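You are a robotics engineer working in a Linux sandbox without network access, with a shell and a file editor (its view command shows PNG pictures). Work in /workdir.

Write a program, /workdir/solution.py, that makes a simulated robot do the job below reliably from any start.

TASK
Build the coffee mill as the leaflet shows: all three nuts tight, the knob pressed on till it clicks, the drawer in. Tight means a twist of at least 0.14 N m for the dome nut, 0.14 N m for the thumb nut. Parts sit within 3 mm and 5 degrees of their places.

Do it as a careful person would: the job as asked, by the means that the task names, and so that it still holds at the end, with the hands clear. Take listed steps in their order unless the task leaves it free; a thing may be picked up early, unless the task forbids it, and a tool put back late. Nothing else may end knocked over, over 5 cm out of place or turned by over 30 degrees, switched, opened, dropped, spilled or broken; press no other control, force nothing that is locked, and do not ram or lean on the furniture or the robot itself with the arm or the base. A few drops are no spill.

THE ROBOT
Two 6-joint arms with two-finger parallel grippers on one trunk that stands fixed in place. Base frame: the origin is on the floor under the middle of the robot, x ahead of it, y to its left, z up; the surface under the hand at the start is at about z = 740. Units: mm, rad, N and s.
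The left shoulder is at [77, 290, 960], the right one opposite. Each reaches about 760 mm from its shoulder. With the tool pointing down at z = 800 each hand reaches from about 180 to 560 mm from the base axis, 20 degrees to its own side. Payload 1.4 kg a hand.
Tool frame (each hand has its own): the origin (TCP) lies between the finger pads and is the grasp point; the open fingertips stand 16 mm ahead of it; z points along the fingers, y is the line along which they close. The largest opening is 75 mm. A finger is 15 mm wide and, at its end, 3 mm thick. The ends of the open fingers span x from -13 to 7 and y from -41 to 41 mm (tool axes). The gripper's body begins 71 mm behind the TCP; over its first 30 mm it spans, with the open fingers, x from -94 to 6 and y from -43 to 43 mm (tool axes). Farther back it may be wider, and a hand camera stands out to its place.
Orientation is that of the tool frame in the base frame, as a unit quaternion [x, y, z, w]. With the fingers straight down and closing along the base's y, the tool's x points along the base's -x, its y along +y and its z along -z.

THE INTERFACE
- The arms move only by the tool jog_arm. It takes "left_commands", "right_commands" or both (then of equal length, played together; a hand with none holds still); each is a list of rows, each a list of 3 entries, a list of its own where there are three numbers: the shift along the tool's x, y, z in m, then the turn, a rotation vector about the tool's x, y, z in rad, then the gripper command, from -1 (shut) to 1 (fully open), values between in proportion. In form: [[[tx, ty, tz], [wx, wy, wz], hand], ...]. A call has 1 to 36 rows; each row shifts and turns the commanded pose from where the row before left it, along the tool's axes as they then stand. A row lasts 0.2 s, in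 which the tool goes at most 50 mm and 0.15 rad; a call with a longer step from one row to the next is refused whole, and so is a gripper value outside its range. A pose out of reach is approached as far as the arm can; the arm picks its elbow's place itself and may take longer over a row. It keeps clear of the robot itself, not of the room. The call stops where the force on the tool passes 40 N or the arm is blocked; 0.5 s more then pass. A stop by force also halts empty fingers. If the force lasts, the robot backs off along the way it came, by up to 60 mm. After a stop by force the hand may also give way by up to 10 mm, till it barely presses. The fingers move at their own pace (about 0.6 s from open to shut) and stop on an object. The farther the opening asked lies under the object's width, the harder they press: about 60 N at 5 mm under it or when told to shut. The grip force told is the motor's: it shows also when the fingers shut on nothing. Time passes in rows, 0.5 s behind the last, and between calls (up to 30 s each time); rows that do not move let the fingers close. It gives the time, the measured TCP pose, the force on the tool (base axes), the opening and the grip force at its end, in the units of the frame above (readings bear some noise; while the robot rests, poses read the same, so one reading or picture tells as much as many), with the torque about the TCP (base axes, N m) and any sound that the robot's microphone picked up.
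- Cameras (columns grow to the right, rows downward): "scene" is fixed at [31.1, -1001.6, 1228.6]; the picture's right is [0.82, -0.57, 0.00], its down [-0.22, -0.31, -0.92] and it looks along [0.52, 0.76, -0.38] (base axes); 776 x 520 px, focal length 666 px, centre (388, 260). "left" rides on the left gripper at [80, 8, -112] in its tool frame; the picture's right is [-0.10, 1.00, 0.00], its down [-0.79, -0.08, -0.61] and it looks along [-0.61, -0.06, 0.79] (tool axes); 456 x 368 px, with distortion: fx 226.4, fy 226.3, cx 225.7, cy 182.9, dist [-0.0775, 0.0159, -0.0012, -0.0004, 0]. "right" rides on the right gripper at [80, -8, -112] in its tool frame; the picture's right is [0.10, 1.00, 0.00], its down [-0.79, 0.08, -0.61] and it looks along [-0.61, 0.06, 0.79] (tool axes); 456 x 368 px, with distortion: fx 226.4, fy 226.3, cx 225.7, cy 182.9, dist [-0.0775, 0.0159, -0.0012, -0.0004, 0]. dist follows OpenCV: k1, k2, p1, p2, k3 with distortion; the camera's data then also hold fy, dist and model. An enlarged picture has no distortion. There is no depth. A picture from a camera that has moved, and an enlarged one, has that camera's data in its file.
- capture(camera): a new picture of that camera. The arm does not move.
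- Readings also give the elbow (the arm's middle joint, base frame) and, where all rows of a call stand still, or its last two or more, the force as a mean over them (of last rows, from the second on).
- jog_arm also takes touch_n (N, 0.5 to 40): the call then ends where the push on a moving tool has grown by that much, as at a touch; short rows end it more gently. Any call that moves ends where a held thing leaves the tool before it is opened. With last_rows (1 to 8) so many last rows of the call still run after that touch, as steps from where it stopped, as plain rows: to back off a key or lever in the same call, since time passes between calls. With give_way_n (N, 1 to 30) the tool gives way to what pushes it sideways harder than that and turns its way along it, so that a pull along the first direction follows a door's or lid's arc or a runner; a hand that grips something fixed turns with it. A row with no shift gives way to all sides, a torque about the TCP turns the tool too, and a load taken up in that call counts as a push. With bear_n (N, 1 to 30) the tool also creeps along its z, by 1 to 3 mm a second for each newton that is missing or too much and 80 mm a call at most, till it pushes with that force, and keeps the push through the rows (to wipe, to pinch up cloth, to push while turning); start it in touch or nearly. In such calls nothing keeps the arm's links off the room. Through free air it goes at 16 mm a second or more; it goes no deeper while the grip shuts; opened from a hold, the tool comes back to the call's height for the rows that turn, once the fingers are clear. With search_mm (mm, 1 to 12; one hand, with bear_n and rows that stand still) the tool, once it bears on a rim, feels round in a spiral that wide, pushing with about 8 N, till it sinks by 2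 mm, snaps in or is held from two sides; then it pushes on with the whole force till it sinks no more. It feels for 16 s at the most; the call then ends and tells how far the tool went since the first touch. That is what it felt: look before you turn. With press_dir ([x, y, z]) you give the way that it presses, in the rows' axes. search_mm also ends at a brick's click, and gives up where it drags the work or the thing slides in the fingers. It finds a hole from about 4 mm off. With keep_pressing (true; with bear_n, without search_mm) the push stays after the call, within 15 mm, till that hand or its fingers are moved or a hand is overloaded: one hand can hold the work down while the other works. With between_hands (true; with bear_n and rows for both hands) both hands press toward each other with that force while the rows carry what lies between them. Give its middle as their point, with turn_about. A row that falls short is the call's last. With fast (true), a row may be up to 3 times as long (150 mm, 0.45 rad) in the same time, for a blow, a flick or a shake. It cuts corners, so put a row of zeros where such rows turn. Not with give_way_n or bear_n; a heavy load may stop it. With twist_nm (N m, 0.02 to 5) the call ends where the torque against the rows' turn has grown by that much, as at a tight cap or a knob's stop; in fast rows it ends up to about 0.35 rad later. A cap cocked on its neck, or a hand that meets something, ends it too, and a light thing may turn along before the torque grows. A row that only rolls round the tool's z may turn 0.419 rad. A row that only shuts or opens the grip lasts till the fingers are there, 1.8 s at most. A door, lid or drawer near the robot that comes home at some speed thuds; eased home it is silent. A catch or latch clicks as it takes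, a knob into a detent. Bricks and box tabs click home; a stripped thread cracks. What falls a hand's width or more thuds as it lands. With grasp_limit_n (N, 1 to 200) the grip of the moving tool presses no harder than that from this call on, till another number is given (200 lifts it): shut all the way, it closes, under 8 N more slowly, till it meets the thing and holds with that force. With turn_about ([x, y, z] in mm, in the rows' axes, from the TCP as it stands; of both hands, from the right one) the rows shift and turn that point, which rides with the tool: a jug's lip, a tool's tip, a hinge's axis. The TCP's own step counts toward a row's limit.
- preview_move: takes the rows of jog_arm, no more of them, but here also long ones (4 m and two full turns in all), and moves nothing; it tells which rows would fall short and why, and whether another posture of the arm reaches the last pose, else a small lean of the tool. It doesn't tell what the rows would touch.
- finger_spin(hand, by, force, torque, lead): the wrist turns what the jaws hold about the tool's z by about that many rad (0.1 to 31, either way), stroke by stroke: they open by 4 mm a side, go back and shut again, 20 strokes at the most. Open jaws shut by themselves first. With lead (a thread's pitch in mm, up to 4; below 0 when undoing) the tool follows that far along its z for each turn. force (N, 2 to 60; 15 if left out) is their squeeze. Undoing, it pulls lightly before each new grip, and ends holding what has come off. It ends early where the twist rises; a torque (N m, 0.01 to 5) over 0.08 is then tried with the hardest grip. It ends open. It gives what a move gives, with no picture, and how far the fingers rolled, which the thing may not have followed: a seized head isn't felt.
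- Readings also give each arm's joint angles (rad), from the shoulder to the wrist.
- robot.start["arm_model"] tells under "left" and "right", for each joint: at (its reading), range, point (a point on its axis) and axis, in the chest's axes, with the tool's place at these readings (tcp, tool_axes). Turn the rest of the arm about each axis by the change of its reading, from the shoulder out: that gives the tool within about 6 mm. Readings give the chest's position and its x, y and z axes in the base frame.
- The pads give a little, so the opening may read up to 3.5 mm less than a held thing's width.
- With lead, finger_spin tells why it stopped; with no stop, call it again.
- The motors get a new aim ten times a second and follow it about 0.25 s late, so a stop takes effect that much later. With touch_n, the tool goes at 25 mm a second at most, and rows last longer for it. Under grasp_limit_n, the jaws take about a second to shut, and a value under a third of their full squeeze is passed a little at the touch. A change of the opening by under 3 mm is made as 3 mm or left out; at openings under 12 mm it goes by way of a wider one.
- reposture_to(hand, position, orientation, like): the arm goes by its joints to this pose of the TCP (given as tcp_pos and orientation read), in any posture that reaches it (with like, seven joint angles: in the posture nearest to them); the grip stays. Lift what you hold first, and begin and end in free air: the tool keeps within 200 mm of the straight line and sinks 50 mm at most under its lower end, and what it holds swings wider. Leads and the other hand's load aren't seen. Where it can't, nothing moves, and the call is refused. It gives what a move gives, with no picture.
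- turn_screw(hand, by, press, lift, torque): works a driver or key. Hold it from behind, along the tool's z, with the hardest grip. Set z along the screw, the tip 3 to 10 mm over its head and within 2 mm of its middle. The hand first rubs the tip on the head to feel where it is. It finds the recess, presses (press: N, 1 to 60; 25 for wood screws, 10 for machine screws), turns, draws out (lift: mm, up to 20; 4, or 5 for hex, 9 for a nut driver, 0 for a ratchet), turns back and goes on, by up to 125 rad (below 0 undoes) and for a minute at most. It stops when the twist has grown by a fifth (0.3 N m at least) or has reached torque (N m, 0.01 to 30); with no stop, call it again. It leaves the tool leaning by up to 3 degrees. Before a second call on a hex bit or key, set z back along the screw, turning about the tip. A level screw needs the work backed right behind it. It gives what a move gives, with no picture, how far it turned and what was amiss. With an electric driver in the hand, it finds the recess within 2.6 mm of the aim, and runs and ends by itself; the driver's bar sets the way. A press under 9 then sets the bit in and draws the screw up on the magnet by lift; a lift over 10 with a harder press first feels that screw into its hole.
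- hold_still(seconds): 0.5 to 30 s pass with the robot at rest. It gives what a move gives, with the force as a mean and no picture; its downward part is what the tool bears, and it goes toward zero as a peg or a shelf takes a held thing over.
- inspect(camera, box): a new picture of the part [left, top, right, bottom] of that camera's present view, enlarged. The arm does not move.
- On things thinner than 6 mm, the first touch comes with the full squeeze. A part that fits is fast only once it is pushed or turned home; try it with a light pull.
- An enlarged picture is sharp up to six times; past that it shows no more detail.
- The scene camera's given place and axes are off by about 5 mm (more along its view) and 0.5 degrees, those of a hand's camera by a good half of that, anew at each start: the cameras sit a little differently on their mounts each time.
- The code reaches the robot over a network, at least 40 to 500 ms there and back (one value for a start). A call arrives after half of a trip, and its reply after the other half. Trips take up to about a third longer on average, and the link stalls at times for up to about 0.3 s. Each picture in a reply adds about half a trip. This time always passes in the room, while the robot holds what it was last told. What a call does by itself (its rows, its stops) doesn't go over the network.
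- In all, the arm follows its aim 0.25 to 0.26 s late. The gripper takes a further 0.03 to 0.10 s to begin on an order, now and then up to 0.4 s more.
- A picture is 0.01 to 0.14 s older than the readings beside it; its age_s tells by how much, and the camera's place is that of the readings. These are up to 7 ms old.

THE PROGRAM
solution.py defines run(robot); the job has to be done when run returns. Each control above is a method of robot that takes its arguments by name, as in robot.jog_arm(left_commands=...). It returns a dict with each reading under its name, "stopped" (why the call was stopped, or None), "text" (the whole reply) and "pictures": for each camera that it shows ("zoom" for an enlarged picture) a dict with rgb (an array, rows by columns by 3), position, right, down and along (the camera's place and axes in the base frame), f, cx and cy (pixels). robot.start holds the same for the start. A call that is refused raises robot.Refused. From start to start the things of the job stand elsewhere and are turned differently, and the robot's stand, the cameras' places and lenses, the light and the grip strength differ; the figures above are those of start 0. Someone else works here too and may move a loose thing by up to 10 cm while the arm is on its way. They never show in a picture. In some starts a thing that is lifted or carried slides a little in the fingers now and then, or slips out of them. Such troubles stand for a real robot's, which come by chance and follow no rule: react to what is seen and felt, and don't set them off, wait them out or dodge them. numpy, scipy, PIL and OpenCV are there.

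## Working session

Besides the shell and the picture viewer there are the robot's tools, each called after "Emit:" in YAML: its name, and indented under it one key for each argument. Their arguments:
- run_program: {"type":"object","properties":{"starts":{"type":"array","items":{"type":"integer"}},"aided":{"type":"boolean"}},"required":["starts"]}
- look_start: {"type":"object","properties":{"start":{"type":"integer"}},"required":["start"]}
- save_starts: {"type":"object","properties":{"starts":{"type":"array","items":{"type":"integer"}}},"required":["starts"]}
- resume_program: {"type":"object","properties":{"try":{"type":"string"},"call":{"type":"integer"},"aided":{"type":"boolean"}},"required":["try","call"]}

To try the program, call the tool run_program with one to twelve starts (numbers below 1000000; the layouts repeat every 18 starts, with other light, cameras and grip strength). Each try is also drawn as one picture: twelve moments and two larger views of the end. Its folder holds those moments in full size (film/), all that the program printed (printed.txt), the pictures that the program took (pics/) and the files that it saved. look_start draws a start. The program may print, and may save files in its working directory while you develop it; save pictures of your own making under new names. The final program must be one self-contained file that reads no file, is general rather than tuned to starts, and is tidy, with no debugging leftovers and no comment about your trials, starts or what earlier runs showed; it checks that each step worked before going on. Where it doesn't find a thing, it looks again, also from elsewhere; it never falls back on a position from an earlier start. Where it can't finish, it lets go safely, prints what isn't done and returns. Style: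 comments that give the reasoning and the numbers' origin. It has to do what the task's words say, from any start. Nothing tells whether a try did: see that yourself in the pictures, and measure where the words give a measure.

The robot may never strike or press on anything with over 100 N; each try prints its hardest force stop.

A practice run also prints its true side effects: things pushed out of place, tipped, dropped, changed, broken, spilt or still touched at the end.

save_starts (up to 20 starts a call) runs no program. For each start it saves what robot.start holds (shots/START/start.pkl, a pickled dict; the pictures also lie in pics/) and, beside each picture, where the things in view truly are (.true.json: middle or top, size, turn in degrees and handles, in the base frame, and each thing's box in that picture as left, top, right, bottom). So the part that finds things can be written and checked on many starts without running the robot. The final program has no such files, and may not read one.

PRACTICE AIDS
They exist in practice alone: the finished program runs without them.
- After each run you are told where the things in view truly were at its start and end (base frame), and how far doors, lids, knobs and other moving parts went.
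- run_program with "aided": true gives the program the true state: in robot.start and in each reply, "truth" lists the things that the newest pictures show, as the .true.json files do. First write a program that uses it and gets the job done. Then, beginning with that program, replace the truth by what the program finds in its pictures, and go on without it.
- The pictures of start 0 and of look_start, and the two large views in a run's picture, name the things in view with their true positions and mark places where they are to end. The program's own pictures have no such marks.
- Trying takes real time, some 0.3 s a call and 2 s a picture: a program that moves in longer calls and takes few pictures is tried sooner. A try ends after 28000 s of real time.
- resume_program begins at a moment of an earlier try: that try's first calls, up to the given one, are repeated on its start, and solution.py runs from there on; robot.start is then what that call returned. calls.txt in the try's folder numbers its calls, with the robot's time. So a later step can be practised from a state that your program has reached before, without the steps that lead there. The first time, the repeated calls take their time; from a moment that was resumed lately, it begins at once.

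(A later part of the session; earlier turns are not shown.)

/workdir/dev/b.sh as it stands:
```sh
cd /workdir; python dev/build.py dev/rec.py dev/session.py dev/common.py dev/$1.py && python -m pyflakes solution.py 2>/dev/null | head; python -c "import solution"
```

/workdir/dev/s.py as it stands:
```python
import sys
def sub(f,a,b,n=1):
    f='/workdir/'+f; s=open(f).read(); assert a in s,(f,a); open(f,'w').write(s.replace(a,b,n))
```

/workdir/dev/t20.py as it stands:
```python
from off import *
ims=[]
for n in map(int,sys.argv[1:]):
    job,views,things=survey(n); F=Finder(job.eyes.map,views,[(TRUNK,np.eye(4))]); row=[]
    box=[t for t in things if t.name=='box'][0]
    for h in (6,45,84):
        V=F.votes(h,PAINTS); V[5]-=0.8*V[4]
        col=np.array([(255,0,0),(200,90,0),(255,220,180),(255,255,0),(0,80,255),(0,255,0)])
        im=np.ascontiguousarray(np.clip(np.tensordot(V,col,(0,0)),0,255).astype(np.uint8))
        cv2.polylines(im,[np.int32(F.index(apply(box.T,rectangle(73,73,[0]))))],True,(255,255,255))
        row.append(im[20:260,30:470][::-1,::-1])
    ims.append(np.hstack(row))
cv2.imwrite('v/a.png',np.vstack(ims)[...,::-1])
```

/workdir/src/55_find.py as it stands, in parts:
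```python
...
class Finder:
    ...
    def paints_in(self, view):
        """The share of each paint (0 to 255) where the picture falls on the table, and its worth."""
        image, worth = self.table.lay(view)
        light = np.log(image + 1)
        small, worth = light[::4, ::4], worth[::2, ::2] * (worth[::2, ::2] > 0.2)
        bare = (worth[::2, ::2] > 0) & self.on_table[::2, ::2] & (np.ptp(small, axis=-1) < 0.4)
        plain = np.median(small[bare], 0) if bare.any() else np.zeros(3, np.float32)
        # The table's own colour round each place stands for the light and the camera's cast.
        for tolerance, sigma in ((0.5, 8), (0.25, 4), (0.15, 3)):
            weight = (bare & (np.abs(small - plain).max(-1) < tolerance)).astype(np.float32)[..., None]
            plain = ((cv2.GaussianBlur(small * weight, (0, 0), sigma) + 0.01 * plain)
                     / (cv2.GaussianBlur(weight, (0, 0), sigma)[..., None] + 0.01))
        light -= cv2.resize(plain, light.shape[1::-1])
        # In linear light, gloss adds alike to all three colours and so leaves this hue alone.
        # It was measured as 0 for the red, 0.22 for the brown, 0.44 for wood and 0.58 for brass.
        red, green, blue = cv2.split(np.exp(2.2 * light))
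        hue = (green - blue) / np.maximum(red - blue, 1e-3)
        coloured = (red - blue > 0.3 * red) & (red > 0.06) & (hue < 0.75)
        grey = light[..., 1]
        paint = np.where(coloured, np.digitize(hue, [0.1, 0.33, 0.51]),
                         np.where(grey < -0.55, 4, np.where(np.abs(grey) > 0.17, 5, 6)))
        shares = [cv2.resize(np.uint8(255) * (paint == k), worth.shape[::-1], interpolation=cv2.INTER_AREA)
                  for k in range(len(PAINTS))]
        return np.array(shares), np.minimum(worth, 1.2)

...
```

Emit:
run_program:
  starts: [18,19,20,21,22,23,24,25,26]
  aided: true

```text
start 18: the program ran to its end; ended at 98 s after 44 calls; force stops 0; side effects: none; picture: runs/042_start18/film.png
truly, at the start (base frame, mm): mill box middle [538.0, -79.0, 792.0], turned 91.0 degrees; burr spindle middle [494.0, 228.0, 749.0], turned 84.0 degrees; ring burr middle [378.0, -178.0, 756.0], turned -130.0 degrees; mill hopper middle [742.0, 231.0, 771.0], turned -108.0 degrees; hopper lid middle [589.0, 326.0, 748.0], turned -144.0 degrees; spacer sleeve middle [373.0, -48.0, 746.0], turned 115.0 degrees; grind setting ring middle [360.0, 52.0, 744.0], turned -106.0 degrees; mill crank middle [493.0, -565.0, 752.0], turned -64.0 degrees; grounds drawer middle [481.0, -337.0, 760.0], turned -61.0 degrees; thumb nut middle [490.0, 122.0, 746.0], turned 54.0 degrees; thumb nut middle [660.0, -145.0, 746.0], turned -100.0 degrees; dome nut middle [629.0, -285.0, 749.0], turned -88.0 degrees; crank knob middle [323.0, -331.0, 753.0], turned -163.0 degrees
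truly, at the end (base frame, mm): mill box middle [538.0, -79.0, 792.0], turned 91.0 degrees; burr spindle middle [494.0, 228.0, 749.0], turned 84.0 degrees; ring burr middle [378.0, -178.0, 756.0], turned -130.0 degrees; mill hopper middle [742.0, 231.0, 771.0], turned -108.0 degrees; hopper lid middle [589.0, 326.0, 748.0], turned -144.0 degrees; spacer sleeve middle [373.0, -48.0, 746.0], turned 115.0 degrees; grind setting ring middle [360.0, 52.0, 744.0], turned -106.0 degrees; mill crank middle [493.0, -565.0, 752.0], turned -64.0 degrees; grounds drawer middle [481.0, -337.0, 760.0], turned -61.0 degrees; thumb nut middle [490.0, 122.0, 746.0], turned 54.0 degrees; thumb nut middle [660.0, -145.0, 746.0], turned -100.0 degrees; dome nut middle [629.0, -285.0, 749.0], turned -88.0 degrees; crank knob middle [323.0, -331.0, 753.0], turned -163.0 degrees

start 19: the program ran to its end; ended at 107 s after 46 calls; force stops 0; side effects: none; picture: runs/042_start19/film.png
truly, at the start (base frame, mm): mill box middle [564.0, 16.0, 792.0], turned 126.0 degrees; burr spindle middle [387.0, 232.0, 757.0], turned 174.0 degrees; ring burr middle [680.0, 296.0, 756.0], turned -148.0 degrees; mill hopper middle [507.0, 298.0, 771.0], turned 94.0 degrees; hopper lid middle [396.0, 307.0, 748.0], turned 93.0 degrees; spacer sleeve middle [337.0, 85.0, 746.0], turned -79.0 degrees; grind setting ring middle [404.0, 112.0, 744.0], turned -22.0 degrees; mill crank middle [377.0, -13.0, 752.0], turned -73.0 degrees; grounds drawer middle [580.0, -285.0, 760.0], turned 115.0 degrees; thumb nut middle [400.0, -155.0, 746.0], turned -82.0 degrees; thumb nut middle [298.0, -99.0, 746.0], turned -35.0 degrees; dome nut middle [323.0, 257.0, 749.0], turned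 168.0 degrees; crank knob middle [418.0, -302.0, 753.0], turned -140.0 degrees
truly, at the end (base frame, mm): mill box middle [564.0, 16.0, 792.0], turned 126.0 degrees; burr spindle middle [387.0, 232.0, 757.0], turned 174.0 degrees; ring burr middle [680.0, 296.0, 756.0], turned -148.0 degrees; mill hopper middle [507.0, 298.0, 771.0], turned 94.0 degrees; hopper lid middle [396.0, 307.0, 748.0], turned 93.0 degrees; spacer sleeve middle [337.0, 85.0, 746.0], turned -79.0 degrees; grind setting ring middle [404.0, 112.0, 744.0], turned -22.0 degrees; mill crank middle [377.0, -13.0, 752.0], turned -73.0 degrees; grounds drawer middle [580.0, -285.0, 760.0], turned 115.0 degrees; thumb nut middle [400.0, -155.0, 746.0], turned -82.0 degrees; thumb nut middle [298.0, -99.0, 746.0], turned -35.0 degrees; dome nut middle [323.0, 257.0, 749.0], turned 168.0 degrees; crank knob middle [418.0, -302.0, 753.0], turned -140.0 degrees

start 20: the program ran to its end; ended at 88 s after 45 calls; force stops 0; side effects: none; picture: runs/042_start20/film.png
truly, at the start (base frame, mm): mill box middle [601.0, 15.0, 792.0], turned 105.0 degrees; burr spindle middle [350.0, 292.0, 749.0], turned -92.0 degrees; ring burr middle [380.0, -67.0, 756.0], turned -103.0 degrees; mill hopper middle [741.0, 306.0, 771.0], turned 90.0 degrees; hopper lid middle [354.0, 407.0, 748.0], turned -41.0 degrees; spacer sleeve middle [363.0, 238.0, 746.0], turned -30.0 degrees; grind setting ring middle [475.0, 153.0, 744.0], turned -32.0 degrees; mill crank middle [414.0, -347.0, 752.0], turned -112.0 degrees; grounds drawer middle [530.0, -181.0, 760.0], turned -160.0 degrees; thumb nut middle [551.0, 297.0, 746.0], turned -124.0 degrees; thumb nut middle [444.0, -62.0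, 746.0], turned -41.0 degrees; dome nut middle [409.0, 188.0, 749.0], turned 125.0 degrees; crank knob middle [405.0, 85.0, 753.0], turned 123.0 degrees
truly, at the end (base frame, mm): mill box middle [601.0, 15.0, 792.0], turned 105.0 degrees; burr spindle middle [350.0, 292.0, 749.0], turned -92.0 degrees; ring burr middle [380.0, -67.0, 756.0], turned -103.0 degrees; mill hopper middle [741.0, 306.0, 771.0], turned 90.0 degrees; hopper lid middle [354.0, 407.0, 748.0], turned -41.0 degrees; spacer sleeve middle [363.0, 238.0, 746.0], turned -30.0 degrees; grind setting ring middle [475.0, 153.0, 744.0], turned -32.0 degrees; mill crank middle [414.0, -347.0, 752.0], turned -112.0 degrees; grounds drawer middle [530.0, -181.0, 760.0], turned -160.0 degrees; thumb nut middle [551.0, 297.0, 746.0], turned -124.0 degrees; thumb nut middle [444.0, -62.0, 746.0], turned -41.0 degrees; dome nut middle [409.0, 188.0, 749.0], turned 125.0 degrees; crank knob middle [405.0, 85.0, 753.0], turned 123.0 degrees

start 21: the program ran to its end; ended at 90 s after 47 calls; force stops 0; side effects: none; picture: runs/042_start21/film.png
truly, at the start (base frame, mm): mill box middle [627.0, 1.0, 792.0], turned -88.0 degrees; burr spindle middle [415.0, 35.0, 749.0], turned -86.0 degrees; ring burr middle [532.0, 154.0, 756.0], turned 102.0 degrees; mill hopper middle [573.0, 309.0, 771.0], turned -140.0 degrees; hopper lid middle [406.0, 348.0, 748.0], turned 20.0 degrees; spacer sleeve middle [460.0, -94.0, 746.0], turned -104.0 degrees; grind setting ring middle [447.0, 160.0, 744.0], turned 13.0 degrees; mill crank middle [656.0, -220.0, 752.0], turned -133.0 degrees; grounds drawer middle [545.0, -437.0, 760.0], turned 40.0 degrees; thumb nut middle [459.0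, -244.0, 746.0], turned -88.0 degrees; thumb nut middle [534.0, -142.0, 746.0], turned 110.0 degrees; dome nut middle [363.0, 158.0, 749.0], turned -70.0 degrees; crank knob middle [397.0, -347.0, 753.0], turned 81.0 degrees
truly, at the end (base frame, mm): mill box middle [627.0, 1.0, 792.0], turned -88.0 degrees; burr spindle middle [415.0, 35.0, 749.0], turned -86.0 degrees; ring burr middle [532.0, 154.0, 756.0], turned 102.0 degrees; mill hopper middle [573.0, 309.0, 771.0], turned -140.0 degrees; hopper lid middle [406.0, 348.0, 748.0], turned 20.0 degrees; spacer sleeve middle [460.0, -94.0, 746.0], turned -104.0 degrees; grind setting ring middle [447.0, 160.0, 744.0], turned 13.0 degrees; mill crank middle [656.0, -220.0, 752.0], turned -133.0 degrees; grounds drawer middle [545.0, -437.0, 760.0], turned 40.0 degrees; thumb nut middle [459.0, -244.0, 746.0], turned -88.0 degrees; thumb nut middle [534.0, -142.0, 746.0], turned 110.0 degrees; dome nut middle [363.0, 158.0, 749.0], turned -70.0 degrees; crank knob middle [397.0, -347.0, 753.0], turned 81.0 degrees

start 22: the program ran to its end; ended at 121 s after 49 calls; force stops 0; side effects: none; picture: runs/042_start22/film.png
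truly, at the start (base frame, mm): mill box middle [602.0, 110.0, 792.0], turned 65.0 degrees; burr spindle middle [244.0, 343.0, 749.0], turned 170.0 degrees; ring burr middle [350.0, -82.0, 756.0], turned 112.0 degrees; mill hopper middle [619.0, 350.0, 771.0], turned 17.0 degrees; hopper lid middle [402.0, 364.0, 748.0], turned -83.0 degrees; spacer sleeve middle [290.0, 194.0, 746.0], turned 2.0 degrees; grind setting ring middle [361.0, 269.0, 744.0], turned -31.0 degrees; mill crank middle [313.0, -201.0, 752.0], turned -25.0 degrees; grounds drawer middle [516.0, -74.0, 760.0], turned -81.0 degrees; thumb nut middle [451.0, 44.0, 746.0], turned 125.0 degrees; thumb nut middle [265.0, 77.0, 746.0], turned 8.0 degrees; dome nut middle [404.0, -6.0, 749.0], turned 144.0 degrees; crank knob middle [319.0, -4.0, 753.0], turned 34.0 degrees
truly, at the end (base frame, mm): mill box middle [602.0, 110.0, 792.0], turned 65.0 degrees; burr spindle middle [244.0, 343.0, 749.0], turned 170.0 degrees; ring burr middle [350.0, -82.0, 756.0], turned 112.0 degrees; mill hopper middle [619.0, 350.0, 771.0], turned 17.0 degrees; hopper lid middle [402.0, 364.0, 748.0], turned -83.0 degrees; spacer sleeve middle [290.0, 194.0, 746.0], turned 2.0 degrees; grind setting ring middle [361.0, 269.0, 744.0], turned -31.0 degrees; mill crank middle [313.0, -201.0, 752.0], turned -25.0 degrees; grounds drawer middle [516.0, -74.0, 760.0], turned -81.0 degrees; thumb nut middle [451.0, 44.0, 746.0], turned 125.0 degrees; thumb nut middle [265.0, 77.0, 746.0], turned 8.0 degrees; dome nut middle [404.0, -6.0, 749.0], turned 144.0 degrees; crank knob middle [319.0, -4.0, 753.0], turned 34.0 degrees

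start 23: the program ran to its end; ended at 97 s after 44 calls; force stops 0; side effects: none; picture: runs/042_start23/film.png
truly, at the start (base frame, mm): mill box middle [617.0, -1.0, 792.0], turned -180.0 degrees; ring burr middle [436.0, 88.0, 756.0], turned 151.0 degrees; mill hopper middle [547.0, 241.0, 771.0], turned -164.0 degrees; hopper lid middle [364.0, 291.0, 748.0], turned 32.0 degrees; spacer sleeve middle [402.0, 191.0, 746.0], turned -78.0 degrees; grind setting ring middle [395.0, -36.0, 744.0], turned -136.0 degrees; mill crank middle [329.0, -162.0, 752.0], turned 162.0 degrees; grounds drawer middle [563.0, -231.0, 760.0], turned 131.0 degrees; thumb nut middle [423.0, -150.0, 746.0], turned 77.0 degrees; thumb nut middle [328.0, -399.0, 746.0], turned 31.0 degrees; dome nut middle [306.0, -284.0, 749.0], turned 173.0 degrees; crank knob middle [434.0, -481.0, 753.0], turned -120.0 degrees
truly, at the end (base frame, mm): mill box middle [617.0, -1.0, 792.0], turned -180.0 degrees; burr spindle middle [655.0, 116.0, 755.0], turned -49.0 degrees; ring burr middle [436.0, 88.0, 756.0], turned 151.0 degrees; mill hopper middle [547.0, 241.0, 771.0], turned -164.0 degrees; hopper lid middle [364.0, 291.0, 748.0], turned 32.0 degrees; spacer sleeve middle [402.0, 191.0, 746.0], turned -78.0 degrees; grind setting ring middle [395.0, -36.0, 744.0], turned -136.0 degrees; mill crank middle [329.0, -162.0, 752.0], turned 162.0 degrees; grounds drawer middle [563.0, -231.0, 760.0], turned 131.0 degrees; thumb nut middle [423.0, -150.0, 746.0], turned 77.0 degrees; thumb nut middle [328.0, -399.0, 746.0], turned 31.0 degrees; dome nut middle [306.0, -284.0, 749.0], turned 173.0 degrees; crank knob middle [434.0, -481.0, 753.0], turned -120.0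 degrees

start 24: the program ran to its end; ended at 88 s after 44 calls; force stops 0; side effects: none; picture: runs/042_start24/film.png
truly, at the start (base frame, mm): mill box middle [532.0, 50.0, 792.0], turned -92.0 degrees; burr spindle middle [316.0, 93.0, 749.0], turned -137.0 degrees; ring burr middle [715.0, 191.0, 756.0], turned 24.0 degrees; mill hopper middle [441.0, 495.0, 771.0], turned -122.0 degrees; hopper lid middle [494.0, 268.0, 748.0], turned 110.0 degrees; spacer sleeve middle [713.0, 261.0, 746.0], turned -63.0 degrees; grind setting ring middle [307.0, -98.0, 744.0], turned -16.0 degrees; mill crank middle [334.0, 147.0, 752.0], turned 161.0 degrees; grounds drawer middle [539.0, -320.0, 760.0], turned -75.0 degrees; thumb nut middle [595.0, -78.0, 746.0], turned -168.0 degrees; thumb nut middle [285.0, -24.0, 746.0], turned 53.0 degrees; dome nut middle [397.0, 1.0, 749.0], turned -4.0 degrees; crank knob middle [395.0, -75.0, 753.0], turned 52.0 degrees
truly, at the end (base frame, mm): mill box middle [532.0, 50.0, 792.0], turned -92.0 degrees; burr spindle middle [316.0, 93.0, 749.0], turned -137.0 degrees; ring burr middle [715.0, 191.0, 756.0], turned 24.0 degrees; mill hopper middle [441.0, 495.0, 771.0], turned -122.0 degrees; hopper lid middle [494.0, 268.0, 748.0], turned 110.0 degrees; spacer sleeve middle [713.0, 261.0, 746.0], turned -63.0 degrees; grind setting ring middle [307.0, -98.0, 744.0], turned -16.0 degrees; mill crank middle [334.0, 147.0, 752.0], turned 161.0 degrees; grounds drawer middle [539.0, -320.0, 760.0], turned -75.0 degrees; thumb nut middle [285.0, -24.0, 746.0], turned 53.0 degrees; dome nut middle [397.0, 1.0, 749.0], turned -4.0 degrees; crank knob middle [395.0, -75.0, 753.0], turned 52.0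 degrees

start 25: the program ran to its end; ended at 110 s after 48 calls; force stops 0; side effects: none; picture: runs/042_start25/film.png
truly, at the start (base frame, mm): mill box middle [542.0, 114.0, 792.0], turned -156.0 degrees; burr spindle middle [321.0, 416.0, 749.0], turned 124.0 degrees; ring burr middle [317.0, 269.0, 756.0], turned 11.0 degrees; mill hopper middle [566.0, 450.0, 771.0], turned 81.0 degrees; hopper lid middle [363.0, 526.0, 748.0], turned 166.0 degrees; spacer sleeve middle [488.0, 302.0, 746.0], turned 36.0 degrees; grind setting ring middle [374.0, -39.0, 744.0], turned 65.0 degrees; mill crank middle [412.0, -155.0, 752.0], turned 141.0 degrees; grounds drawer middle [569.0, -87.0, 760.0], turned -93.0 degrees; thumb nut middle [382.0, 119.0, 746.0], turned 59.0 degrees; thumb nut middle [337.0, 132.0, 746.0], turned 69.0 degrees; dome nut middle [302.0, -209.0, 749.0], turned 65.0 degrees; crank knob middle [389.0, -268.0, 753.0], turned 171.0 degrees
truly, at the end (base frame, mm): mill box middle [542.0, 114.0, 792.0], turned -156.0 degrees; burr spindle middle [321.0, 416.0, 749.0], turned 124.0 degrees; ring burr middle [317.0, 269.0, 756.0], turned 11.0 degrees; mill hopper middle [566.0, 450.0, 771.0], turned 81.0 degrees; hopper lid middle [363.0, 526.0, 748.0], turned 166.0 degrees; spacer sleeve middle [488.0, 302.0, 746.0], turned 36.0 degrees; grind setting ring middle [374.0, -39.0, 744.0], turned 65.0 degrees; mill crank middle [412.0, -155.0, 752.0], turned 141.0 degrees; grounds drawer middle [569.0, -87.0, 760.0], turned -93.0 degrees; thumb nut middle [382.0, 119.0, 746.0], turned 59.0 degrees; thumb nut middle [337.0, 132.0, 746.0], turned 69.0 degrees; dome nut middle [302.0, -209.0, 749.0], turned 65.0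 degrees; crank knob middle [389.0, -268.0, 753.0], turned 171.0 degrees

start 26: the program ran to its end; ended at 92 s after 44 calls; force stops 0; side effects: none; picture: runs/042_start26/film.png
truly, at the start (base frame, mm): mill box middle [523.0, -102.0, 792.0], turned -94.0 degrees; burr spindle middle [677.0, 122.0, 749.0], turned -51.0 degrees; ring burr middle [318.0, -104.0, 756.0], turned 34.0 degrees; mill hopper middle [630.0, 299.0, 771.0], turned -81.0 degrees; hopper lid middle [506.0, 116.0, 748.0], turned -93.0 degrees; spacer sleeve middle [317.0, 21.0, 746.0], turned 52.0 degrees; grind setting ring middle [626.0, 24.0, 744.0], turned 127.0 degrees; mill crank middle [316.0, -266.0, 752.0], turned 75.0 degrees; grounds drawer middle [511.0, -454.0, 760.0], turned -61.0 degrees; thumb nut middle [424.0, 10.0, 746.0], turned -73.0 degrees; thumb nut middle [384.0, 120.0, 746.0], turned -173.0 degrees; dome nut middle [373.0, -227.0, 749.0], turned -163.0 degrees; crank knob middle [451.0, -263.0, 753.0], turned -8.0 degrees
truly, at the end (base frame, mm): mill box middle [523.0, -102.0, 792.0], turned -94.0 degrees; burr spindle middle [677.0, 122.0, 749.0], turned -51.0 degrees; ring burr middle [318.0, -104.0, 756.0], turned 34.0 degrees; mill hopper middle [630.0, 299.0, 771.0], turned -81.0 degrees; hopper lid middle [506.0, 116.0, 748.0], turned -93.0 degrees; spacer sleeve middle [317.0, 21.0, 746.0], turned 52.0 degrees; grind setting ring middle [626.0, 24.0, 744.0], turned 127.0 degrees; mill crank middle [316.0, -266.0, 752.0], turned 75.0 degrees; grounds drawer middle [511.0, -454.0, 760.0], turned -61.0 degrees; thumb nut middle [424.0, 10.0, 746.0], turned -73.0 degrees; thumb nut middle [384.0, 120.0, 746.0], turned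 -173.0 degrees; dome nut middle [373.0, -227.0, 749.0], turned -163.0 degrees; crank knob middle [451.0, -263.0, 753.0], turned -8.0 degrees
```

Emit:
run_program:
  starts: [27,28,29,30,31,32,33,34,35]
  aided: true

```text
start 27: the program ran to its end; ended at 96 s after 50 calls; force stops 0; side effects: none; picture: runs/043_start27/film.png
truly, at the start (base frame, mm): mill box middle [644.0, 21.0, 792.0], turned 60.0 degrees; burr spindle middle [745.0, 171.0, 749.0], turned 121.0 degrees; ring burr middle [629.0, 277.0, 756.0], turned -1.0 degrees; mill hopper middle [686.0, 459.0, 771.0], turned 18.0 degrees; hopper lid middle [407.0, 436.0, 748.0], turned -27.0 degrees; spacer sleeve middle [517.0, 371.0, 746.0], turned -56.0 degrees; grind setting ring middle [453.0, 20.0, 744.0], turned 29.0 degrees; mill crank middle [383.0, -221.0, 752.0], turned 130.0 degrees; grounds drawer middle [569.0, -205.0, 760.0], turned 28.0 degrees; thumb nut middle [539.0, 160.0, 746.0], turned -68.0 degrees; thumb nut middle [536.0, 275.0, 746.0], turned 48.0 degrees; dome nut middle [370.0, -24.0, 749.0], turned -156.0 degrees; crank knob middle [408.0, -351.0, 753.0], turned 46.0 degrees
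truly, at the end (base frame, mm): mill box middle [644.0, 21.0, 792.0], turned 60.0 degrees; burr spindle middle [745.0, 171.0, 749.0], turned 121.0 degrees; ring burr middle [629.0, 277.0, 756.0], turned -1.0 degrees; mill hopper middle [686.0, 459.0, 771.0], turned 18.0 degrees; hopper lid middle [407.0, 436.0, 748.0], turned -27.0 degrees; spacer sleeve middle [517.0, 371.0, 746.0], turned -56.0 degrees; grind setting ring middle [453.0, 20.0, 744.0], turned 29.0 degrees; mill crank middle [383.0, -221.0, 752.0], turned 130.0 degrees; grounds drawer middle [569.0, -205.0, 760.0], turned 28.0 degrees; thumb nut middle [539.0, 160.0, 746.0], turned -68.0 degrees; thumb nut middle [536.0, 275.0, 746.0], turned 48.0 degrees; dome nut middle [370.0, -24.0, 749.0], turned -156.0 degrees; crank knob middle [408.0, -351.0, 753.0], turned 46.0 degrees

start 28: the program ran to its end; ended at 96 s after 44 calls; force stops 0; side effects: none; picture: runs/043_start28/film.png
truly, at the start (base frame, mm): mill box middle [579.0, -114.0, 792.0], turned -174.0 degrees; burr spindle middle [516.0, 275.0, 749.0], turned -142.0 degrees; ring burr middle [363.0, 195.0, 756.0], turned 38.0 degrees; mill hopper middle [689.0, 303.0, 771.0], turned 132.0 degrees; hopper lid middle [480.0, 90.0, 748.0], turned -8.0 degrees; spacer sleeve middle [376.0, -207.0, 746.0], turned 8.0 degrees; grind setting ring middle [451.0, -124.0, 744.0], turned -109.0 degrees; mill crank middle [453.0, -441.0, 752.0], turned -114.0 degrees; grounds drawer middle [514.0, -289.0, 760.0], turned -94.0 degrees; thumb nut middle [374.0, 0.0, 746.0], turned 28.0 degrees; thumb nut middle [353.0, -414.0, 746.0], turned 137.0 degrees; dome nut middle [337.0, -272.0, 749.0], turned -149.0 degrees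; crank knob middle [642.0, -372.0, 753.0], turned 11.0 degrees
truly, at the end (base frame, mm): mill box middle [579.0, -114.0, 792.0], turned -174.0 degrees; burr spindle middle [516.0, 275.0, 749.0], turned -142.0 degrees; ring burr middle [363.0, 195.0, 756.0], turned 38.0 degrees; mill hopper middle [689.0, 303.0, 771.0], turned 132.0 degrees; hopper lid middle [480.0, 90.0, 748.0], turned -8.0 degrees; spacer sleeve middle [376.0, -207.0, 746.0], turned 8.0 degrees; grind setting ring middle [451.0, -124.0, 744.0], turned -109.0 degrees; mill crank middle [453.0, -441.0, 752.0], turned -114.0 degrees; grounds drawer middle [514.0, -289.0, 760.0], turned -94.0 degrees; thumb nut middle [374.0, 0.0, 746.0], turned 28.0 degrees; thumb nut middle [353.0, -414.0, 746.0], turned 137.0 degrees; dome nut middle [337.0, -272.0, 749.0], turned -149.0 degrees; crank knob middle [642.0, -372.0, 753.0], turned 11.0 degrees

start 29: the program ran to its end; ended at 93 s after 47 calls; force stops 0; side effects: none; picture: runs/043_start29/film.png
truly, at the start (base frame, mm): mill box middle [581.0, 56.0, 792.0], turned 13.0 degrees; burr spindle middle [760.0, 137.0, 749.0], turned 113.0 degrees; ring burr middle [430.0, 56.0, 756.0], turned -103.0 degrees; mill hopper middle [524.0, 422.0, 771.0], turned 80.0 degrees; hopper lid middle [358.0, 327.0, 748.0], turned 13.0 degrees; spacer sleeve middle [382.0, -131.0, 746.0], turned -79.0 degrees; grind setting ring middle [310.0, 223.0, 744.0], turned -52.0 degrees; mill crank middle [351.0, -244.0, 752.0], turned -96.0 degrees; grounds drawer middle [494.0, -323.0, 760.0], turned -3.0 degrees; thumb nut middle [290.0, -93.0, 746.0], turned 135.0 degrees; thumb nut middle [523.0, 269.0, 746.0], turned -81.0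 degrees; dome nut middle [361.0, 112.0, 749.0], turned 3.0 degrees; crank knob middle [505.0, -116.0, 753.0], turned 118.0 degrees
truly, at the end (base frame, mm): mill box middle [581.0, 56.0, 792.0], turned 13.0 degrees; burr spindle middle [760.0, 137.0, 749.0], turned 113.0 degrees; ring burr middle [430.0, 56.0, 756.0], turned -103.0 degrees; mill hopper middle [524.0, 422.0, 771.0], turned 80.0 degrees; hopper lid middle [358.0, 327.0, 748.0], turned 13.0 degrees; spacer sleeve middle [382.0, -131.0, 746.0], turned -79.0 degrees; grind setting ring middle [310.0, 223.0, 744.0], turned -52.0 degrees; mill crank middle [351.0, -244.0, 752.0], turned -96.0 degrees; grounds drawer middle [494.0, -323.0, 760.0], turned -3.0 degrees; thumb nut middle [290.0, -93.0, 746.0], turned 135.0 degrees; thumb nut middle [523.0, 269.0, 746.0], turned -81.0 degrees; crank knob middle [505.0, -116.0, 753.0], turned 118.0 degrees

start 30: the program ran to its end; ended at 106 s after 48 calls; force stops 0; side effects: none; picture: runs/043_start30/film.png
truly, at the start (base frame, mm): mill box middle [552.0, -41.0, 792.0], turned 14.0 degrees; burr spindle middle [314.0, 52.0, 749.0], turned -89.0 degrees; ring burr middle [383.0, 237.0, 756.0], turned 90.0 degrees; mill hopper middle [548.0, 456.0, 771.0], turned -99.0 degrees; hopper lid middle [344.0, 369.0, 748.0], turned 48.0 degrees; spacer sleeve middle [290.0, 153.0, 746.0], turned -62.0 degrees; grind setting ring middle [516.0, 135.0, 744.0], turned -162.0 degrees; mill crank middle [230.0, -144.0, 752.0], turned -69.0 degrees; grounds drawer middle [443.0, -254.0, 760.0], turned 79.0 degrees; thumb nut middle [401.0, 125.0, 746.0], turned 65.0 degrees; thumb nut middle [481.0, 260.0, 746.0], turned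 37.0 degrees; dome nut middle [319.0, -311.0, 749.0], turned -150.0 degrees; crank knob middle [293.0, -7.0, 753.0], turned -63.0 degrees
truly, at the end (base frame, mm): mill box middle [552.0, -41.0, 792.0], turned 14.0 degrees; burr spindle middle [314.0, 52.0, 749.0], turned -89.0 degrees; ring burr middle [383.0, 237.0, 756.0], turned 90.0 degrees; mill hopper middle [548.0, 456.0, 771.0], turned -99.0 degrees; hopper lid middle [344.0, 369.0, 748.0], turned 48.0 degrees; spacer sleeve middle [290.0, 153.0, 746.0], turned -62.0 degrees; grind setting ring middle [516.0, 135.0, 744.0], turned -162.0 degrees; mill crank middle [230.0, -144.0, 752.0], turned -69.0 degrees; grounds drawer middle [443.0, -254.0, 760.0], turned 79.0 degrees; thumb nut middle [401.0, 125.0, 746.0], turned 65.0 degrees; thumb nut middle [481.0, 260.0, 746.0], turned 37.0 degrees; dome nut middle [319.0, -311.0, 749.0], turned -150.0 degrees; crank knob middle [293.0, -7.0, 753.0], turned -63.0 degrees

start 31: the program ran to its end; ended at 86 s after 44 calls; force stops 0; side effects: none; picture: runs/043_start31/film.png
truly, at the start (base frame, mm): mill box middle [568.0, -30.0, 792.0], turned -101.0 degrees; burr spindle middle [357.0, -178.0, 749.0], turned 141.0 degrees; ring burr middle [431.0, 400.0, 756.0], turned -162.0 degrees; mill hopper middle [661.0, 186.0, 771.0], turned 178.0 degrees; hopper lid middle [436.0, 153.0, 748.0], turned -4.0 degrees; spacer sleeve middle [339.0, -6.0, 746.0], turned -1.0 degrees; grind setting ring middle [389.0, -6.0, 744.0], turned 74.0 degrees; mill crank middle [244.0, -203.0, 752.0], turned 51.0 degrees; grounds drawer middle [493.0, -358.0, 760.0], turned -137.0 degrees; thumb nut middle [275.0, 138.0, 746.0], turned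 -47.0 degrees; thumb nut middle [440.0, -212.0, 746.0], turned -87.0 degrees; dome nut middle [578.0, -150.0, 749.0], turned 67.0 degrees; crank knob middle [328.0, -394.0, 753.0], turned -146.0 degrees
truly, at the end (base frame, mm): mill box middle [568.0, -30.0, 792.0], turned -101.0 degrees; burr spindle middle [357.0, -178.0, 749.0], turned 141.0 degrees; ring burr middle [431.0, 400.0, 756.0], turned -162.0 degrees; mill hopper middle [661.0, 186.0, 771.0], turned 178.0 degrees; hopper lid middle [436.0, 153.0, 748.0], turned -4.0 degrees; spacer sleeve middle [339.0, -6.0, 746.0], turned -1.0 degrees; grind setting ring middle [389.0, -6.0, 744.0], turned 74.0 degrees; mill crank middle [244.0, -203.0, 752.0], turned 51.0 degrees; grounds drawer middle [493.0, -358.0, 760.0], turned -137.0 degrees; thumb nut middle [275.0, 138.0, 746.0], turned -47.0 degrees; thumb nut middle [440.0, -212.0, 746.0], turned -87.0 degrees; dome nut middle [578.0, -150.0, 749.0], turned 67.0 degrees; crank knob middle [328.0, -394.0, 753.0], turned -146.0 degrees

start 32: the program ran to its end; ended at 98 s after 48 calls; force stops 0; side effects: none; picture: runs/043_start32/film.png
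truly, at the start (base frame, mm): mill box middle [669.0, 71.0, 792.0], turned -83.0 degrees; burr spindle middle [488.0, 178.0, 749.0], turned 119.0 degrees; ring burr middle [464.0, 37.0, 756.0], turned 33.0 degrees; mill hopper middle [764.0, 335.0, 771.0], turned -33.0 degrees; hopper lid middle [387.0, 351.0, 748.0], turned -26.0 degrees; spacer sleeve middle [421.0, 262.0, 746.0], turned -163.0 degrees; grind setting ring middle [479.0, 309.0, 744.0], turned -85.0 degrees; mill crank middle [622.0, -372.0, 752.0], turned 96.0 degrees; grounds drawer middle [596.0, -187.0, 760.0], turned -91.0 degrees; thumb nut middle [390.0, 200.0, 746.0], turned -144.0 degrees; thumb nut middle [458.0, -112.0, 746.0], turned 169.0 degrees; dome nut middle [368.0, 255.0, 749.0], turned 99.0 degrees; crank knob middle [482.0, -422.0, 753.0], turned 96.0 degrees
truly, at the end (base frame, mm): mill box middle [669.0, 71.0, 792.0], turned -83.0 degrees; burr spindle middle [488.0, 178.0, 749.0], turned 119.0 degrees; ring burr middle [464.0, 37.0, 756.0], turned 33.0 degrees; mill hopper middle [764.0, 335.0, 771.0], turned -33.0 degrees; hopper lid middle [387.0, 351.0, 748.0], turned -26.0 degrees; spacer sleeve middle [421.0, 262.0, 746.0], turned -163.0 degrees; grind setting ring middle [479.0, 309.0, 744.0], turned -85.0 degrees; mill crank middle [622.0, -372.0, 752.0], turned 96.0 degrees; grounds drawer middle [596.0, -187.0, 760.0], turned -91.0 degrees; thumb nut middle [390.0, 200.0, 746.0], turned -144.0 degrees; thumb nut middle [458.0, -112.0, 746.0], turned 169.0 degrees; dome nut middle [368.0, 255.0, 749.0], turned 99.0 degrees; crank knob middle [482.0, -422.0, 753.0], turned 96.0 degrees

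start 33: the program ran to its end; ended at 95 s after 44 calls; force stops 0; side effects: none; picture: runs/043_start33/film.png
truly, at the start (base frame, mm): mill box middle [683.0, 60.0, 792.0], turned 84.0 degrees; burr spindle middle [397.0, 237.0, 749.0], turned -6.0 degrees; ring burr middle [568.0, 250.0, 756.0], turned -41.0 degrees; mill hopper middle [724.0, 357.0, 771.0], turned 18.0 degrees; hopper lid middle [534.0, 390.0, 748.0], turned 84.0 degrees; spacer sleeve middle [360.0, 145.0, 746.0], turned 9.0 degrees; grind setting ring middle [565.0, -14.0, 744.0], turned 105.0 degrees; mill crank middle [554.0, -382.0, 752.0], turned -73.0 degrees; grounds drawer middle [488.0, -198.0, 760.0], turned 103.0 degrees; thumb nut middle [417.0, 116.0, 746.0], turned -135.0 degrees; thumb nut middle [511.0, 69.0, 746.0], turned 138.0 degrees; dome nut middle [431.0, -329.0, 749.0], turned 98.0 degrees; crank knob middle [358.0, -385.0, 753.0], turned 175.0 degrees
truly, at the end (base frame, mm): mill box middle [683.0, 60.0, 792.0], turned 84.0 degrees; burr spindle middle [397.0, 237.0, 749.0], turned -6.0 degrees; ring burr middle [568.0, 250.0, 756.0], turned -41.0 degrees; mill hopper middle [724.0, 357.0, 771.0], turned 18.0 degrees; hopper lid middle [534.0, 390.0, 748.0], turned 84.0 degrees; spacer sleeve middle [360.0, 145.0, 746.0], turned 9.0 degrees; grind setting ring middle [565.0, -14.0, 744.0], turned 105.0 degrees; mill crank middle [554.0, -382.0, 752.0], turned -73.0 degrees; grounds drawer middle [488.0, -198.0, 760.0], turned 103.0 degrees; thumb nut middle [417.0, 116.0, 746.0], turned -135.0 degrees; thumb nut middle [511.0, 69.0, 746.0], turned 138.0 degrees; dome nut middle [431.0, -329.0, 749.0], turned 98.0 degrees; crank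 knob middle [358.0, -385.0, 753.0], turned 175.0 degrees

start 34: the program ran to its end; ended at 87 s after 45 calls; force stops 0; side effects: none; picture: runs/043_start34/film.png
truly, at the start (base frame, mm): mill box middle [577.0, 100.0, 792.0], turned 33.0 degrees; burr spindle middle [483.0, 558.0, 749.0], turned 94.0 degrees; ring burr middle [457.0, 369.0, 756.0], turned 1.0 degrees; mill hopper middle [676.0, 346.0, 771.0], turned -88.0 degrees; hopper lid middle [330.0, 482.0, 748.0], turned 140.0 degrees; spacer sleeve middle [273.0, 278.0, 746.0], turned 26.0 degrees; grind setting ring middle [334.0, 155.0, 744.0], turned 67.0 degrees; mill crank middle [353.0, 345.0, 752.0], turned 75.0 degrees; grounds drawer middle [446.0, -158.0, 760.0], turned 29.0 degrees; thumb nut middle [416.0, 167.0, 746.0], turned 137.0 degrees; thumb nut middle [366.0, 47.0, 746.0], turned 96.0 degrees; dome nut middle [480.0, 262.0, 749.0], turned -174.0 degrees; crank knob middle [300.0, -110.0, 753.0], turned 169.0 degrees
truly, at the end (base frame, mm): mill box middle [577.0, 100.0, 792.0], turned 33.0 degrees; burr spindle middle [483.0, 558.0, 749.0], turned 94.0 degrees; ring burr middle [457.0, 369.0, 756.0], turned 1.0 degrees; mill hopper middle [676.0, 346.0, 771.0], turned -88.0 degrees; hopper lid middle [330.0, 482.0, 748.0], turned 140.0 degrees; spacer sleeve middle [273.0, 278.0, 746.0], turned 26.0 degrees; grind setting ring middle [334.0, 155.0, 744.0], turned 67.0 degrees; mill crank middle [353.0, 345.0, 752.0], turned 75.0 degrees; grounds drawer middle [446.0, -158.0, 760.0], turned 29.0 degrees; thumb nut middle [416.0, 167.0, 746.0], turned 137.0 degrees; thumb nut middle [366.0, 47.0, 746.0], turned 96.0 degrees; dome nut middle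 [480.0, 262.0, 749.0], turned -174.0 degrees; crank knob middle [300.0, -110.0, 753.0], turned 169.0 degrees

start 35: the program ran to its end; ended at 103 s after 43 calls; force stops 0; side effects: none; picture: runs/043_start35/film.png
truly, at the start (base frame, mm): mill box middle [527.0, 75.0, 792.0], turned -86.0 degrees; burr spindle middle [412.0, 286.0, 749.0], turned 142.0 degrees; ring burr middle [353.0, -77.0, 756.0], turned 83.0 degrees; mill hopper middle [579.0, 451.0, 771.0], turned 147.0 degrees; hopper lid middle [393.0, 457.0, 748.0], turned -2.0 degrees; spacer sleeve middle [683.0, 302.0, 746.0], turned -149.0 degrees; grind setting ring middle [699.0, 118.0, 744.0], turned -44.0 degrees; mill crank middle [373.0, 125.0, 752.0], turned -141.0 degrees; grounds drawer middle [523.0, -197.0, 760.0], turned -98.0 degrees; thumb nut middle [498.0, 234.0, 746.0], turned 88.0 degrees; thumb nut middle [612.0, 202.0, 746.0], turned 149.0 degrees; dome nut middle [319.0, -6.0, 749.0], turned -94.0 degrees; crank knob middle [346.0, -250.0, 753.0], turned 171.0 degrees
truly, at the end (base frame, mm): mill box middle [527.0, 75.0, 792.0], turned -86.0 degrees; burr spindle middle [412.0, 286.0, 749.0], turned 142.0 degrees; ring burr middle [353.0, -77.0, 756.0], turned 83.0 degrees; mill hopper middle [579.0, 451.0, 771.0], turned 147.0 degrees; hopper lid middle [393.0, 457.0, 748.0], turned -2.0 degrees; spacer sleeve middle [683.0, 302.0, 746.0], turned -149.0 degrees; grind setting ring middle [699.0, 118.0, 744.0], turned -44.0 degrees; mill crank middle [373.0, 125.0, 752.0], turned -141.0 degrees; grounds drawer middle [523.0, -197.0, 760.0], turned -98.0 degrees; thumb nut middle [498.0, 234.0, 746.0], turned 88.0 degrees; thumb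 nut middle [612.0, 202.0, 746.0], turned 149.0 degrees; dome nut middle [319.0, -6.0, 749.0], turned -94.0 degrees; crank knob middle [346.0, -250.0, 753.0], turned 171.0 degrees
```

```bash
cd /workdir; export OMP_NUM_THREADS=1 OPENBLAS_NUM_THREADS=1; rm v/survey?.pkl v/survey1[0-7].pkl; tail -qn2 runs/04[23]_*/out.txt | tr '\n' ' ' | sed 's/== checkpoint surveyed//g'; python - <<'E'
import sys; sys.path.insert(0,'dev')
from s import sub
sub('src/55_find.py','''        # The table's own colour round each place stands for the light and the camera's cast.
''','''        bare &= np.ptp(small - plain, axis=-1) < 0.12
        # The table's own colour round each place stands for the light and the camera's cast.
''')
E
sh dev/b.sh e11; python dev/t20.py 18 24 26 29
```

```text
: call 44 t=98.1 cpu=19 22 2 : call 46 t=107.1 cpu=21 23 2 : call 45 t=87.6 cpu=20 23 2 : call 47 t=89.7 cpu=22 24 2 : call 49 t=120.5 cpu=23 25 2 : call 44 t=96.4 cpu=19 22 2 : call 44 t=88.4 cpu=19 22 2 : call 48 t=109.6 cpu=23 24 2 : call 44 t=91.5 cpu=18 22 2 : call 50 t=95.5 cpu=24 24 2 : call 44 t=96.0 cpu=19 22 2 : call 47 t=92.9 cpu=22 23 2 : call 48 t=106.1 cpu=23 24 2 : call 44 t=85.7 cpu=20 22 2 : call 48 t=98.0 cpu=25 24 2 : call 44 t=94.8 cpu=20 22 2 : call 45 t=87.3 cpu=19 23 2 : call 43 t=103.2 cpu=18 21 2 
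```

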